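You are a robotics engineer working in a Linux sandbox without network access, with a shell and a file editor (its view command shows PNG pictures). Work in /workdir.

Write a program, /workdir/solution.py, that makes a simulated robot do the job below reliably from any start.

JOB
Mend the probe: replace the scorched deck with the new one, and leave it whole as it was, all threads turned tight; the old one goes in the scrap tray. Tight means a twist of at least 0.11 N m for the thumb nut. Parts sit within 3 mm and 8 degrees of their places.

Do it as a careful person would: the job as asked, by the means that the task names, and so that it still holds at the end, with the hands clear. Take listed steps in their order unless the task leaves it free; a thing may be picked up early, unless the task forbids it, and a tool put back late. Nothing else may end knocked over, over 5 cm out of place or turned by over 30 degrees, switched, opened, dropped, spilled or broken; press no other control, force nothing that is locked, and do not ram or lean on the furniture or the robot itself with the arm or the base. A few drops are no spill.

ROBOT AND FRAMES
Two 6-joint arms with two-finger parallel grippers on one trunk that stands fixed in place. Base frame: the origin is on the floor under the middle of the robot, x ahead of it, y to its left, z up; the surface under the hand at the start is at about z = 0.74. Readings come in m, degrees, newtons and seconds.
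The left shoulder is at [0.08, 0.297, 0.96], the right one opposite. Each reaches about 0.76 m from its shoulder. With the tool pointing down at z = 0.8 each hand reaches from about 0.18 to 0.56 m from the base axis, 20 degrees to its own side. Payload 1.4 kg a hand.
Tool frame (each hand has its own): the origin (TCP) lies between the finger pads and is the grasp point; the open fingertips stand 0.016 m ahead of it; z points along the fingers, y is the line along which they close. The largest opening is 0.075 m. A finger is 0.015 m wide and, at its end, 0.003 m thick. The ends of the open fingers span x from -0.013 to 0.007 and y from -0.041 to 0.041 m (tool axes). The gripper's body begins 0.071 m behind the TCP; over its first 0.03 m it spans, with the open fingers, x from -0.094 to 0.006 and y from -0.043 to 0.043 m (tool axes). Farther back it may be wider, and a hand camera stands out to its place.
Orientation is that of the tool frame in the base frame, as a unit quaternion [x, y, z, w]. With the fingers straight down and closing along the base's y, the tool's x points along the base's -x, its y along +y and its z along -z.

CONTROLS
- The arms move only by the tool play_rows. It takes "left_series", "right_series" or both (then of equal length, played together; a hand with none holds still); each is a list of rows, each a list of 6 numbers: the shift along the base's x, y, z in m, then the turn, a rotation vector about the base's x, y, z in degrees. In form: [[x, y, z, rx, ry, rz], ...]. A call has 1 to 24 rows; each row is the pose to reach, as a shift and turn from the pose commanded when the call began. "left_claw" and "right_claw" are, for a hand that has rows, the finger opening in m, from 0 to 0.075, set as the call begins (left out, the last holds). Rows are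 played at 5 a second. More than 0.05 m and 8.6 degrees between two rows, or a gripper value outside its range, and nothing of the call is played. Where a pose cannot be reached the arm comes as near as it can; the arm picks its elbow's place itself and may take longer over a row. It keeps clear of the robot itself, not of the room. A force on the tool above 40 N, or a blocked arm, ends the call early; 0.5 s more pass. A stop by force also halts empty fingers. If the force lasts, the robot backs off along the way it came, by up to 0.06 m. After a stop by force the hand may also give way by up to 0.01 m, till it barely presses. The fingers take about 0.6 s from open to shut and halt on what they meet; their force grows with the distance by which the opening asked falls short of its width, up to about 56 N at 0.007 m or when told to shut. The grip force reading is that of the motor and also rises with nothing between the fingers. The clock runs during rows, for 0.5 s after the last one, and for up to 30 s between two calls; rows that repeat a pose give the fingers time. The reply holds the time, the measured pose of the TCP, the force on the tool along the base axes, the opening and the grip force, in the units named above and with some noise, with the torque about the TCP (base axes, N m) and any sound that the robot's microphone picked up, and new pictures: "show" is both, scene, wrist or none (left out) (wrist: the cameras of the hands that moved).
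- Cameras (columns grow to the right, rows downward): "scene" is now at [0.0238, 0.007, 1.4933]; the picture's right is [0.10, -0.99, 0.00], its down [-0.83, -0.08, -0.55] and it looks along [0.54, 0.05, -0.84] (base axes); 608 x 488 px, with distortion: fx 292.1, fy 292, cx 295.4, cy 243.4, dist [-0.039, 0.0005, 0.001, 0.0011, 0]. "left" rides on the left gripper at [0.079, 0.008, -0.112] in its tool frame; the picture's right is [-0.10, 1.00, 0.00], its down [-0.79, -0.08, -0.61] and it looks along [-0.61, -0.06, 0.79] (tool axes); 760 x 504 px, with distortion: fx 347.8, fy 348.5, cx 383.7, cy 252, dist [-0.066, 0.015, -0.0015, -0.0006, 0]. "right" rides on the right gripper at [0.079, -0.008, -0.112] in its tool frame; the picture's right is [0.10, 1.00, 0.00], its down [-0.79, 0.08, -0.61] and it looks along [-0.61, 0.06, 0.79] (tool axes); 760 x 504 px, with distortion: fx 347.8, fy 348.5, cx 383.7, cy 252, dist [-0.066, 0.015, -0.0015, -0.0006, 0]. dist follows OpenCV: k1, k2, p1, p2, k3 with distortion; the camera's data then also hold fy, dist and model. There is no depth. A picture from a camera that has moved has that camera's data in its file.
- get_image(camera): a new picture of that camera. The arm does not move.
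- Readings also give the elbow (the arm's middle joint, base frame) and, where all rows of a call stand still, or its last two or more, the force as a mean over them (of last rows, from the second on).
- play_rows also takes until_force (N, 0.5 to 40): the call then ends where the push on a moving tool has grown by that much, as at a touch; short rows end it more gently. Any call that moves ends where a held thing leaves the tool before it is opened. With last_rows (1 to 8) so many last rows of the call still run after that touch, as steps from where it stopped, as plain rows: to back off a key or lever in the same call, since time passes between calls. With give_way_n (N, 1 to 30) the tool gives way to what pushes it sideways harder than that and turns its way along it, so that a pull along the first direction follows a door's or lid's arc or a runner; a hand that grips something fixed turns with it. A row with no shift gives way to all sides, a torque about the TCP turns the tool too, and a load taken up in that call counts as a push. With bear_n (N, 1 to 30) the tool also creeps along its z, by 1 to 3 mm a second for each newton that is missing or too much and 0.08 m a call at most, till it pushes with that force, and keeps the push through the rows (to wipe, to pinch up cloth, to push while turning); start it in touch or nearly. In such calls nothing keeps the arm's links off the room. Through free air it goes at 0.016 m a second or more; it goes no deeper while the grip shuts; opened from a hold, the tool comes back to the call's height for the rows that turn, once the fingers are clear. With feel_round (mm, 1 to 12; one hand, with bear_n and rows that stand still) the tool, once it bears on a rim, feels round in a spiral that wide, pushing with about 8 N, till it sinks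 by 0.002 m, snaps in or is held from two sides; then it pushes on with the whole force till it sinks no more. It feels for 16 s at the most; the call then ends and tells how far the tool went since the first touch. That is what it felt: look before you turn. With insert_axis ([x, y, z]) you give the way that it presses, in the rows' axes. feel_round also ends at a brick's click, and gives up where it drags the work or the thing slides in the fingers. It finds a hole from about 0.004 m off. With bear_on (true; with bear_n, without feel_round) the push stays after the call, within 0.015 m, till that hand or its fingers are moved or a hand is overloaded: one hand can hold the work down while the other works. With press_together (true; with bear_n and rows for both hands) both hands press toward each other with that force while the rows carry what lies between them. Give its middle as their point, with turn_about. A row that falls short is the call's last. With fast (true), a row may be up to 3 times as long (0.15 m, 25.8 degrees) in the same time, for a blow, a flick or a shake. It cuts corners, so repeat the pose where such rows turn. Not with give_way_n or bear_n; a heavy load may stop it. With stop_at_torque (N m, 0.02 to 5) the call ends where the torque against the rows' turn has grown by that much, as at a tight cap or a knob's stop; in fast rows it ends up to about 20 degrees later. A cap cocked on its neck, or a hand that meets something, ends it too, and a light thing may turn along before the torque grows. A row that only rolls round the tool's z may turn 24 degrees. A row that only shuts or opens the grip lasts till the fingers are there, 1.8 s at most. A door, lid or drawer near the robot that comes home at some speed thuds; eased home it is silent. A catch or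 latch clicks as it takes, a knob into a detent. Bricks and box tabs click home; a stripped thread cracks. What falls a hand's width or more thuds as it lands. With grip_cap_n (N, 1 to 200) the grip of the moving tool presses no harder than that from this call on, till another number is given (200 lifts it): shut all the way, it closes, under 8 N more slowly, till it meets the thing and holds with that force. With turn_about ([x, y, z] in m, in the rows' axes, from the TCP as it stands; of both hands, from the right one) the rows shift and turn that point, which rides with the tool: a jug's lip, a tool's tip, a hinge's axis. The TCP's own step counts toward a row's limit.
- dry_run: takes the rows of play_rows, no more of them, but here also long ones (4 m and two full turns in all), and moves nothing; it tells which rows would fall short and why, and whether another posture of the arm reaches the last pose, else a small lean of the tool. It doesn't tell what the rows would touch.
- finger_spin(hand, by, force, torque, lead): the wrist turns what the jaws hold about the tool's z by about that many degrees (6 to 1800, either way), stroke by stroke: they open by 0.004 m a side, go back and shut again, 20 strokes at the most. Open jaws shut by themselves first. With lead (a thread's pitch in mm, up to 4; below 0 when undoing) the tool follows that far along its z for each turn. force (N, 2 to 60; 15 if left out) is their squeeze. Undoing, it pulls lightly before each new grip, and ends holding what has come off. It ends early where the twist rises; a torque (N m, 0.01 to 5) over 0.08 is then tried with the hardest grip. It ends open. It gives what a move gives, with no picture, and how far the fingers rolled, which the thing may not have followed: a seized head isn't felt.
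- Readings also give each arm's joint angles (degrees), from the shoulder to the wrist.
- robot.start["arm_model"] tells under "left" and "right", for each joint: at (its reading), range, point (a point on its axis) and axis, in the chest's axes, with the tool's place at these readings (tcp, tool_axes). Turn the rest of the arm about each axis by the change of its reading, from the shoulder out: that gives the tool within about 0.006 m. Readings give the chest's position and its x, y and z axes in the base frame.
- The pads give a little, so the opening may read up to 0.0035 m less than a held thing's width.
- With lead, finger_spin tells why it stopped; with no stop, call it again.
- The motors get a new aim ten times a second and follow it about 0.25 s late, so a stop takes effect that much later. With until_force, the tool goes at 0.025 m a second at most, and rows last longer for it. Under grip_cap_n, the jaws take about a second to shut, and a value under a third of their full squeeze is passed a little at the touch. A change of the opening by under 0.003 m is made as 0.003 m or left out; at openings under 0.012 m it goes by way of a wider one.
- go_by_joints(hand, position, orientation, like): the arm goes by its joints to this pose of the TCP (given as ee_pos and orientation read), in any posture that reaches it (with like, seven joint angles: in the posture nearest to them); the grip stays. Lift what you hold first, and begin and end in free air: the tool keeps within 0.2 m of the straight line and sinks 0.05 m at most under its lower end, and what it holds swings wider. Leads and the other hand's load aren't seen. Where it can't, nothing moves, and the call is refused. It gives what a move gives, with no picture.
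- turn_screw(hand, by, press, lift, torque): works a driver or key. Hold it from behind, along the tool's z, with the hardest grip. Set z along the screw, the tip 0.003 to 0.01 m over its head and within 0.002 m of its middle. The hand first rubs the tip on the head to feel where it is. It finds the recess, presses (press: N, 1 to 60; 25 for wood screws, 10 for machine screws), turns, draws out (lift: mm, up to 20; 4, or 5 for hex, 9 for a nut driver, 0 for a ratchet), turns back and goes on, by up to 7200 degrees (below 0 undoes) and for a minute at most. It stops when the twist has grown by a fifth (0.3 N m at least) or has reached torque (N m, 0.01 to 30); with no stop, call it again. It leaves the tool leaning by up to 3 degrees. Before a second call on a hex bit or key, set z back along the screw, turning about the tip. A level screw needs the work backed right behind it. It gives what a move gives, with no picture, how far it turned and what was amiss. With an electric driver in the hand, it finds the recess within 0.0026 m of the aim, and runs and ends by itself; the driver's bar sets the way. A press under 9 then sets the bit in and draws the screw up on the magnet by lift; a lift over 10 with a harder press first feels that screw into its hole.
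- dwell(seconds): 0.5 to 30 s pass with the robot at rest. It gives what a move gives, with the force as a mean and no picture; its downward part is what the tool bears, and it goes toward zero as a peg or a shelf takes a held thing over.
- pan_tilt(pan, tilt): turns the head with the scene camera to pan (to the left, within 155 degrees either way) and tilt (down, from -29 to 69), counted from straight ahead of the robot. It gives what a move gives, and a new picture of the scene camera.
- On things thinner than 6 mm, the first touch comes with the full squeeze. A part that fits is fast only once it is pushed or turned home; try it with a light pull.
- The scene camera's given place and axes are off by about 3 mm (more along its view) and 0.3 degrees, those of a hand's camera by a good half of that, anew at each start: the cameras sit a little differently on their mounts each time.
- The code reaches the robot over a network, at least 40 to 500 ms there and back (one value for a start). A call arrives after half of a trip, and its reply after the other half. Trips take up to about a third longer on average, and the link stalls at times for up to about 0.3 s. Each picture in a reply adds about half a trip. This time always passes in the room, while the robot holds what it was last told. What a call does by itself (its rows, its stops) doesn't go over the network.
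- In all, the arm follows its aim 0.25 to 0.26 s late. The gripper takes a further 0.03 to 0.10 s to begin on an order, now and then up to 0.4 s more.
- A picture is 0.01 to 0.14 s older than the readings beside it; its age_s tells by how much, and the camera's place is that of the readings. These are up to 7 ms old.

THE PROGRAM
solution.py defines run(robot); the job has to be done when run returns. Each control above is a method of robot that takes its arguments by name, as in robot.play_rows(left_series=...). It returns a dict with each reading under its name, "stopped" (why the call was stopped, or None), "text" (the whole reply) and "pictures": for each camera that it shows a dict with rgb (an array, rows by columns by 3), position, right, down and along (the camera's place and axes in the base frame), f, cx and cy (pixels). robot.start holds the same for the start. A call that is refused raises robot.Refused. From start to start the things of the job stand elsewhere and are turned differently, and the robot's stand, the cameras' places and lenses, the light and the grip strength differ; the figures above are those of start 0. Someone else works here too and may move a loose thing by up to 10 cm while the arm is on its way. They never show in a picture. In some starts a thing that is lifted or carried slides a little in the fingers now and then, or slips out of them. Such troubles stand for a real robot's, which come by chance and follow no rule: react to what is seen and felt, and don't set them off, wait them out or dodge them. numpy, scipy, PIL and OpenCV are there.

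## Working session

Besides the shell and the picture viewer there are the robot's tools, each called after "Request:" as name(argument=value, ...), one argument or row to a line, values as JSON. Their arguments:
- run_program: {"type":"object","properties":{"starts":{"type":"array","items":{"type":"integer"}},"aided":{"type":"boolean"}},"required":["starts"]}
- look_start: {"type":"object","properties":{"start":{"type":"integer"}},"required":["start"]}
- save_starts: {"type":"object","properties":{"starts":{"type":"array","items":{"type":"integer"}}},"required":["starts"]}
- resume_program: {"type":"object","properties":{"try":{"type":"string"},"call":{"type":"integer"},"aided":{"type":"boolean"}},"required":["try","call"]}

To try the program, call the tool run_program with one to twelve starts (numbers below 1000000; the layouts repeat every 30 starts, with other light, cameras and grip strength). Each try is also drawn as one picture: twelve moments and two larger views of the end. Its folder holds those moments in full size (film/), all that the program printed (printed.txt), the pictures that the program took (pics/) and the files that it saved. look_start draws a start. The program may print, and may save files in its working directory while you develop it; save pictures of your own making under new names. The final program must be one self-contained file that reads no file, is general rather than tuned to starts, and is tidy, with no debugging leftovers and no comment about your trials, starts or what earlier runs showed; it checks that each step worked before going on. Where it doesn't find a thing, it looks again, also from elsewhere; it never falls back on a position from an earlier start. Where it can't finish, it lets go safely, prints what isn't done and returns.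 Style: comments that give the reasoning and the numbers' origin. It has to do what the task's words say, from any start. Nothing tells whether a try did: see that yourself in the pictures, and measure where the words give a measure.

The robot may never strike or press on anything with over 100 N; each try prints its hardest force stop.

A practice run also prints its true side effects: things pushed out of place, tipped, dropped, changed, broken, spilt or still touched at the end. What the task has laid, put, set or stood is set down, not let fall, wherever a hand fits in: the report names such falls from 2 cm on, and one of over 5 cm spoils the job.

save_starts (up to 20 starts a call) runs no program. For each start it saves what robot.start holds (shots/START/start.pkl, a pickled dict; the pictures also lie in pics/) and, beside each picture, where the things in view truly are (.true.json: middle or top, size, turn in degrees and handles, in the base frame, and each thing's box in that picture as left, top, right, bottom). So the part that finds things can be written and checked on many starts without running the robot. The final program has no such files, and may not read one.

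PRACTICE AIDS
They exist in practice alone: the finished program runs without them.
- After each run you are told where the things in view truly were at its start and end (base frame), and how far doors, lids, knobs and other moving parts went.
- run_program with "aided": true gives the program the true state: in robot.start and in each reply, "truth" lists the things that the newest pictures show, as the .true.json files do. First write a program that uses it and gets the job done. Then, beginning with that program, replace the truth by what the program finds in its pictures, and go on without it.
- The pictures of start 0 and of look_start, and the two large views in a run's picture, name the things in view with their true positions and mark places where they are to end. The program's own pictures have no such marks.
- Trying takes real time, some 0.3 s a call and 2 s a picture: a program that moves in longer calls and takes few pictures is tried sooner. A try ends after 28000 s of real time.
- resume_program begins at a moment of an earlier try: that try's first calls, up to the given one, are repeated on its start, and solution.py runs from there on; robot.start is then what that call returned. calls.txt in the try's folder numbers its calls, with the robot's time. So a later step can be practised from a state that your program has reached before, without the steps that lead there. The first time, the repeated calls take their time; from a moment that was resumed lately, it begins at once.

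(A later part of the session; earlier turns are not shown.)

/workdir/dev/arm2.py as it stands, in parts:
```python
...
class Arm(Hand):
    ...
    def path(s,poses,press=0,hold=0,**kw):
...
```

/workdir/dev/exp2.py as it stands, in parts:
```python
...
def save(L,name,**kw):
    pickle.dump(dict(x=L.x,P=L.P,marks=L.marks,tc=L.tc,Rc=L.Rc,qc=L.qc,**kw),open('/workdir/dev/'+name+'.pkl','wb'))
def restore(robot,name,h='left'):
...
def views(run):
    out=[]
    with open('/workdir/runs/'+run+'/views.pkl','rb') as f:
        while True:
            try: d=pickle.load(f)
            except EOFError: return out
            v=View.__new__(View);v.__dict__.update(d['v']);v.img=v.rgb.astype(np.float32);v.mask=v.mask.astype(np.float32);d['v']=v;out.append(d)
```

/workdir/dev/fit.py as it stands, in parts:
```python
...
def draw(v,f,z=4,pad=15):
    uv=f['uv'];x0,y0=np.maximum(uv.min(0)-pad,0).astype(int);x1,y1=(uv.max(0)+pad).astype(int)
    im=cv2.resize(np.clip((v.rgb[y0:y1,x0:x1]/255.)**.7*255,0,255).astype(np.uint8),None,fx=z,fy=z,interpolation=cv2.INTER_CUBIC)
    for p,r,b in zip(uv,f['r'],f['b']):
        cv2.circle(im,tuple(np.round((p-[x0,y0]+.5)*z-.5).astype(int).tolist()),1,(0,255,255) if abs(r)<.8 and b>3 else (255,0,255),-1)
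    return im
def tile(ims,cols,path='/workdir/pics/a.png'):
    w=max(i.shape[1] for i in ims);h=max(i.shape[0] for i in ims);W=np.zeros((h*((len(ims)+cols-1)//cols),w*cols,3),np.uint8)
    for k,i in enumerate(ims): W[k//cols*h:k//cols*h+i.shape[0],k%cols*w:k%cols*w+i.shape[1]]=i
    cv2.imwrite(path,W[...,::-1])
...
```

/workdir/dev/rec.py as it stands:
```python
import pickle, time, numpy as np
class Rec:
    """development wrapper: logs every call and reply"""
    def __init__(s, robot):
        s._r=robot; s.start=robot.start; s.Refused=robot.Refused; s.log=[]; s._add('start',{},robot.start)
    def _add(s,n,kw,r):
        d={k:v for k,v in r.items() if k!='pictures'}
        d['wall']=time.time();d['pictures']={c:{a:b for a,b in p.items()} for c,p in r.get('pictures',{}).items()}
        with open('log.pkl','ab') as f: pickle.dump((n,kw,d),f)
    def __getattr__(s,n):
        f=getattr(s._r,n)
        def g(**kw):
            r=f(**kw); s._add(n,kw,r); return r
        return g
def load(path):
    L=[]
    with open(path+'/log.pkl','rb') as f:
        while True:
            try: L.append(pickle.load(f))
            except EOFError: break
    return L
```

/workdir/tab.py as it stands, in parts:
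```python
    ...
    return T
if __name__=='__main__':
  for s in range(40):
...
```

```bash
cd /workdir; d=$(ls -d runs/*|tail -1); echo $d; cut -c1-200 $d/printed.txt | head -36
```

```text
runs/013_start26
  at       t 118 [368.81 211.33 868.42] w 43.7 F [0.6, -0.5, 0.8] [0.01, 0.09, 0.01]  []
thumb nut err [ 0.67 -0.31  0.58]
  shut     t 122 [368.52 211.15 868.63] w 22.6 F [2.0, -1.2, 0.6] [0.07, 0.0, 0.0]  []
[('base', [0.371, 0.214, 0.802], -45.0, 0), ('nut', [0.371, 0.215, 0.864], 64.0, 0)]
  up       t 123 [368.41 211.06 869.32] w 22.6 F [0.8, -1.5, -1.7] [-0.04, -0.04, 0.01]  []
[('base', [0.371, 0.214, 0.802], -45.0, 0), ('nut', [0.371, 0.214, 0.864], 64.0, 0)]
[('base', [0.371, 0.214, 0.802], -45.0, 0), ('nut', [0.372, 0.214, 0.903], 64.0, 0)]
  down     t 131 [258.07 329.88 756.32] w 22.8 F [-0.8, -0.4, 12.6] [0.09, -0.01, 0.03]  []
[('nut', [0.262, 0.334, 0.747], 64.0, 0)]
  at       t 140 [368.94 210.74 859.22] w 74.8 F [0.6, -0.4, 1.4] [0.0, 0.06, -0.03]  []
probe lid err [0.54 0.28 0.28]
  shut     t 144 [368.86 210.85 859.54] w 57.0 F [-0.7, -0.1, -0.6] [0.04, 0.04, -0.01]  []
[('base', [0.371, 0.214, 0.802], -45.0, 0), ('lid', [0.371, 0.215, 0.847], -45.0, 0)]
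  up       t 145 [368.64 211.34 874.95] w 57.0 F [0.1, -0.9, -2.1] [-0.02, -0.02, -0.01]  []
[('base', [0.371, 0.214, 0.802], -45.0, 0), ('lid', [0.371, 0.215, 0.862], -45.0, 1)]
[('base', [0.371, 0.214, 0.802], -45.0, 0), ('lid', [0.372, 0.215, 0.903], -45.0, 1)]
  down     t 153 [258.97 420.23 757.77] w 57.0 F [0.0, 0.8, 6.1] [0.13, 0.02, 0.02]  []
[('lid', [0.262, 0.423, 0.745], -45.0, 0)]
  at       t 163 [369.83 210.92 835.03] w 75.0 F [0.7, 0.0, 0.6] [-0.01, 0.04, -0.03]  []
probe shell err [-0.36  0.1   0.97]
  shut     t 167 [369.41 211.25 834.87] w 57.4 F [-0.7, -0.4, 0.2] [0.03, 0.01, 0.01]  []
[('base', [0.371, 0.214, 0.802], -45.0, 0), ('shell', [0.371, 0.215, 0.806], -45.0, 0)]
  up       t 170 [369.11 211.46 921.04] w 57.4 F [-0.8, 1.2, -1.6] [-0.02, -0.03, 0.0]  []
[('base', [0.371, 0.214, 0.802], -45.0, 0), ('shell', [0.37, 0.216, 0.892], -45.0, 0)]
[('base', [0.371, 0.214, 0.802], -45.0, 0), ('shell', [0.371, 0.215, 0.932], -45.0, 0)]
  down     t 178 [269.71 139.94 805.64] w 57.4 F [0.2, 0.7, 4.6] [-0.06, 0.01, 0.01]  []
[('shell', [0.271, 0.144, 0.776], -45.0, 0)]
  at       t 188 [371.41 210.54 840.86] w 69.0 F [0.7, -1.5, 0.2] [0.06, 0.06, 0.01]  []
radio deck err [ 0.41  0.48 -0.86]
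  shut     t 191 [371.18 210.47 840.84] w 49.0 F [0.3, -0.6, -1.2] [0.01, -0.01, 0.03]  []
[('base', [0.371, 0.214, 0.802], -45.0, 0), ('radio', [0.37, 0.214, 0.833], -45.0, 0)]
  up       t 193 [371.31 210.85 872.52] w 49.0 F [0.0, -0.8, -2.8] [-0.02, -0.05, 0.0]  []
[('base', [0.371, 0.214, 0.802], -45.0, 0), ('radio', [0.37, 0.214, 0.864], -45.0, 0)]
[('base', [0.371, 0.214, 0.802], -45.0, 0), ('radio', [0.37, 0.214, 0.905], -45.0, 0)]
  down     t 201 [338.83 389.94 758.04] w 49.0 F [0.4, -0.2, 3.4] [0.02, -0.05, -0.01]  []
[('radio', [0.338, 0.393, 0.749], -45.0, 0)]
```

```bash
cd /workdir && cat > dev/sh.py <<'E'
import sys; sys.path.insert(0,'/workdir/dev')
from exp2 import *
def crop(d,box=(250,40,520,330),z=2,g=.75):
    x0,y0,x1,y1=box;im=cv2.resize(np.clip((d['v'].rgb[y0:y1,x0:x1]/255.)**g*255,0,255).astype(np.uint8),None,fx=z,fy=z,interpolation=cv2.INTER_CUBIC)
    cv2.putText(im,d['tag'],(4,16),0,.6,(255,255,0),2);return im
if __name__=='__main__':
    V=views(sys.argv[1]);tags=sys.argv[3:]
    tile([crop(d) for t in tags for d in V if d['tag']==t],int(sys.argv[2]))
E
python dev/sh.py 013_start26 3 "near thumb nut" "off thumb nut" "above thumb nut" "shut probe lid" "off probe lid" "above probe lid" "near probe shell" "off probe shell" "left probe shell"; cp pics/a.png pics/b.png
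python dev/sh.py 013_start26 3 "near radio deck" "off radio deck" "above radio deck" "over compass deck" "over camera deck" "over scorched deck" "top scorched deck" "off scorched deck" "above scorched deck"
```

```text
(no output)
```

View /workdir/pics/b.png

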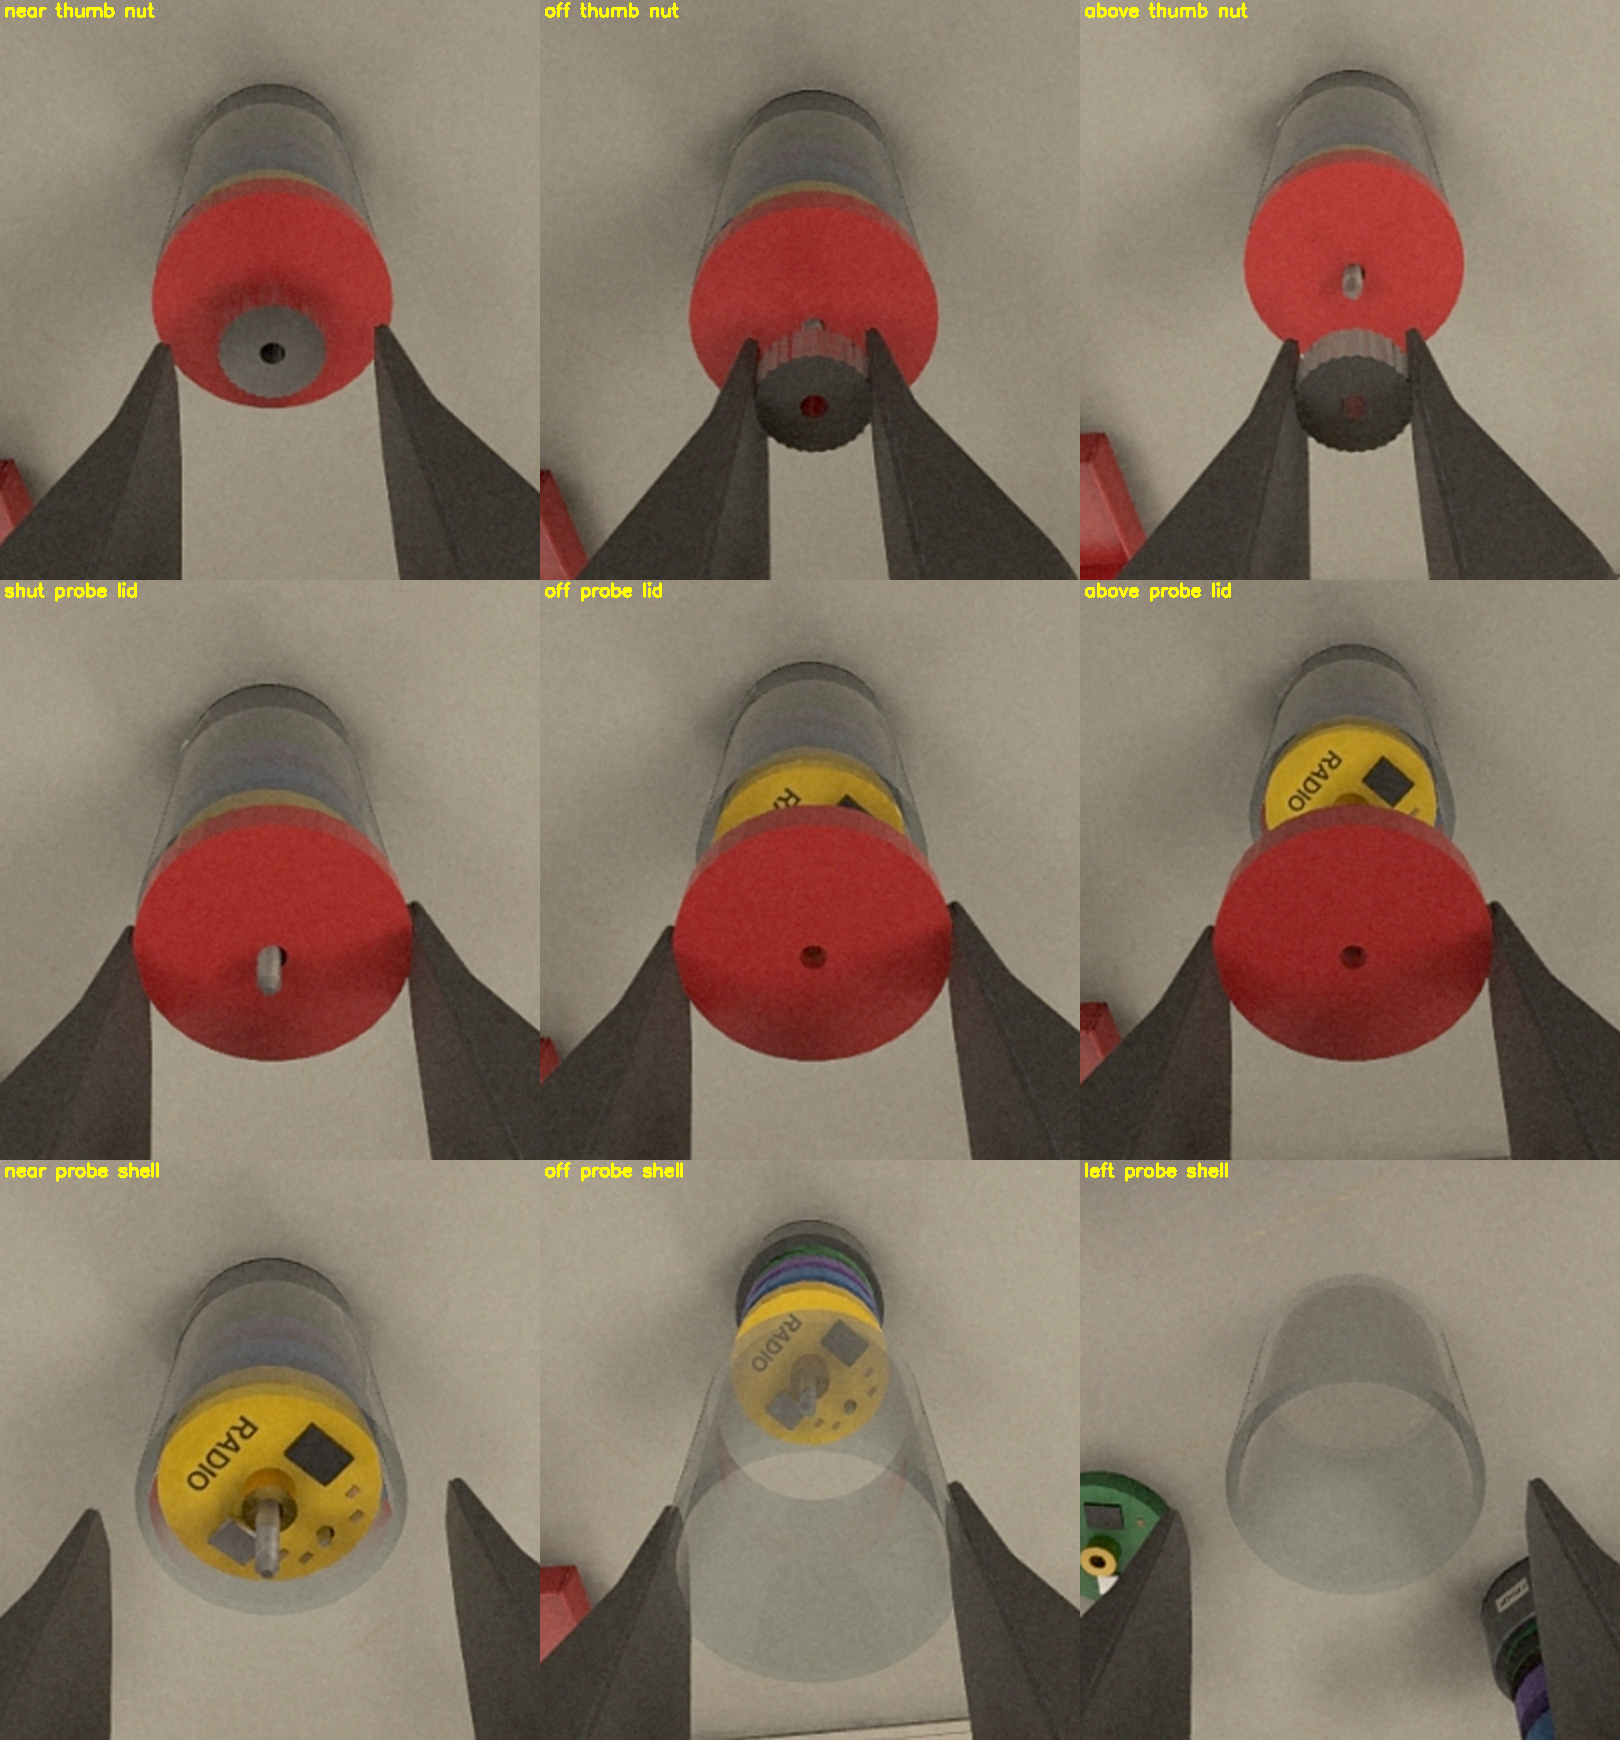

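View /workdir/pics/a.png

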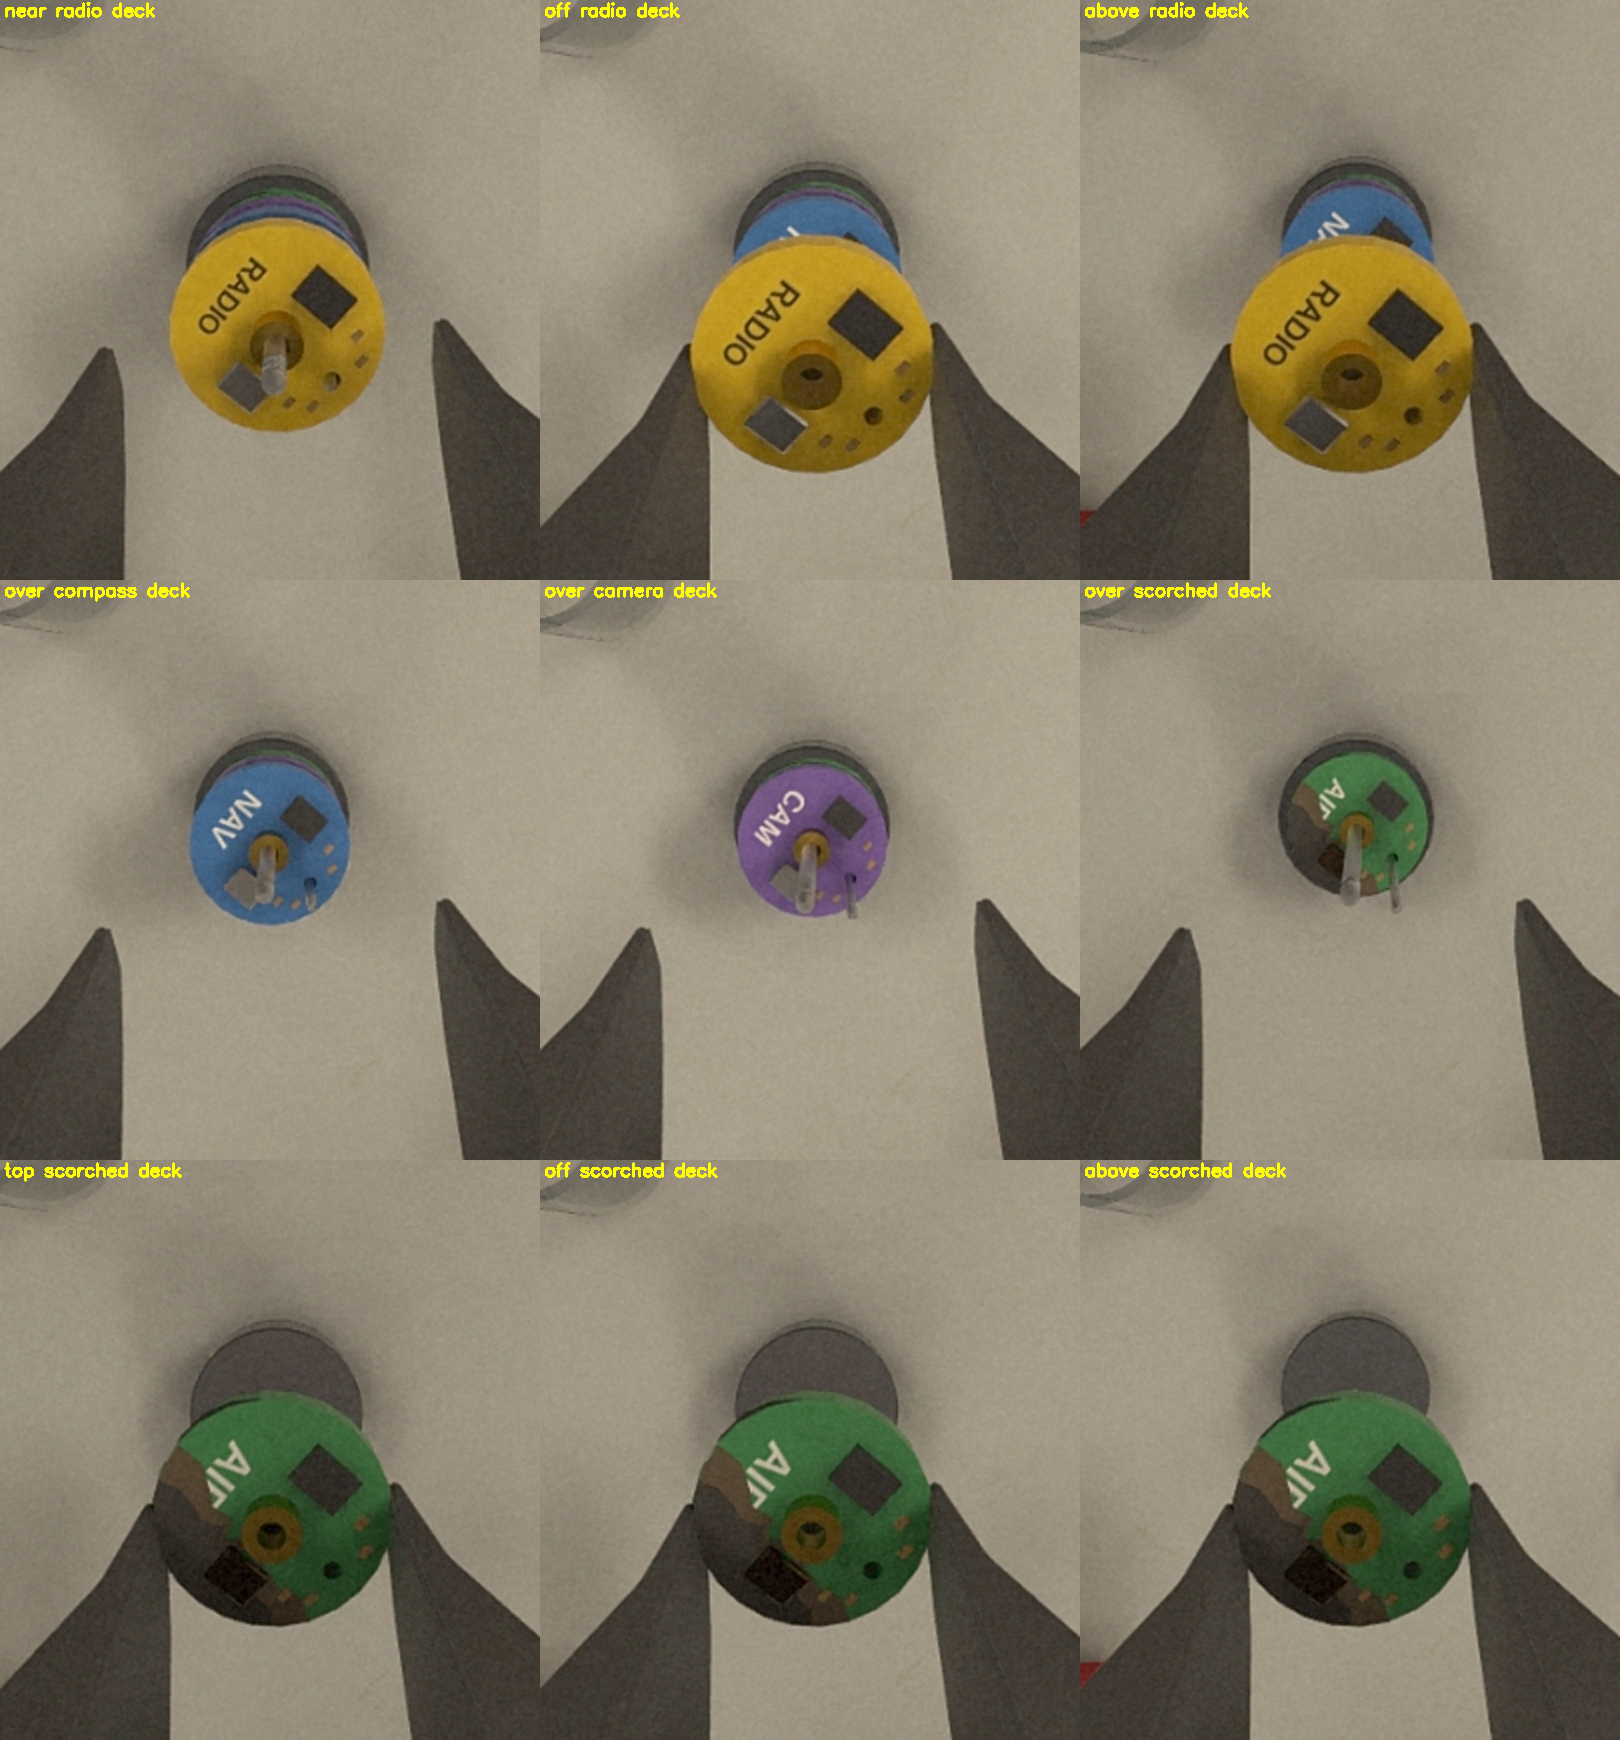

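```bash
cd /workdir && cat > dev/t5.py <<'E'
import sys; sys.path.insert(0,'/workdir/dev')
from sh import *
V={d['tag']:d for d in views('013_start26')}
DECK=dict(solids=[(0,0,.025,0,.010),(0,0,.006,.010,.018)],edges=[('ring',0,0,.025,0,0,ANY),('ring',0,0,.025,.010,0,ANY),('ring',0,0,.006,.018,0,ANY),('ring',0,0,.0028,.018,0,ANY)])
def rect(v,c,R,z,half=.028,res=1e-4):
    a=np.arange(-half,half,res);X,Y=np.meshgrid(a,-a);P=np.stack([X,Y,X*0+z],-1)@R.T+c
    im=v.at(v.px((P-v.t)@v.R));im=np.clip((im/255)**.7*255,0,255).astype(np.uint8)
    for k in range(-25,26,5):
        u=int((k*1e-3+half)/res);cv2.line(im,(u,275),(u,285),(255,0,0),1);cv2.line(im,(275,u),(285,u),(255,0,0),1)
    return im
ims=[];ds=[]
for n,s in (('radio',(.34,.39)),('compass',(.42,.36)),('camera',(.25,.24))):
    for t in ('put','left'):
        d=V[t+' '+n+' deck'];v=d['v'];f=see(v,DECK,np.r_[s,TABLE],rot([0,0,rad(-46)]),sa=rad(1),sp=.004)
        print(n,t,f['p']*1e3,f['Rw'][:,2],f['good'],[round(float(np.median(f['r'][f['G']==k])),2) for k in range(4)])
        if t=='put': ims.append(rect(v,f['p'],f['Rw'],.01));ds.append(cv2.resize(draw(v,f),(560,560)))
z=[crop(V[t],b,10)[:560,:560] for t,b in (('over scorched deck',(365,170,421,226)),('above probe lid',(355,200,411,256)),('near probe shell',(360,200,416,256)))]
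tile(ims+ds+z,3)
E
python dev/t5.py
```

```text
radio put [333.25 391.35 740.48] [ 0.01 -0.01  1.  ] 0.8966942148760331 [-0.19, 0.02, -0.07, 0.04]
radio left [333.28 391.54 741.  ] [ 0.01 -0.01  1.  ] 0.8755980861244019 [-0.79, 0.01, -0.06, 0.01]
compass put [414.83 360.39 740.16] [ 0.   -0.01  1.  ] 0.9710743801652892 [-0.08, 0.04, -0.05, 0.31]
compass left [414.98 360.37 740.82] [ 0.   -0.01  1.  ] 0.9620853080568721 [-0.07, 0.03, 0.01, 0.11]
camera put [250.86 243.01 742.22] [ 0.   -0.01  1.  ] 0.2809917355371901 [-0.06, -0.03, 0.02, -0.14]
camera left [242.64 239.96 740.68] [ 0.01 -0.    1.  ] 0.9760765550239234 [0.03, 0.0, -0.03, 0.14]
```

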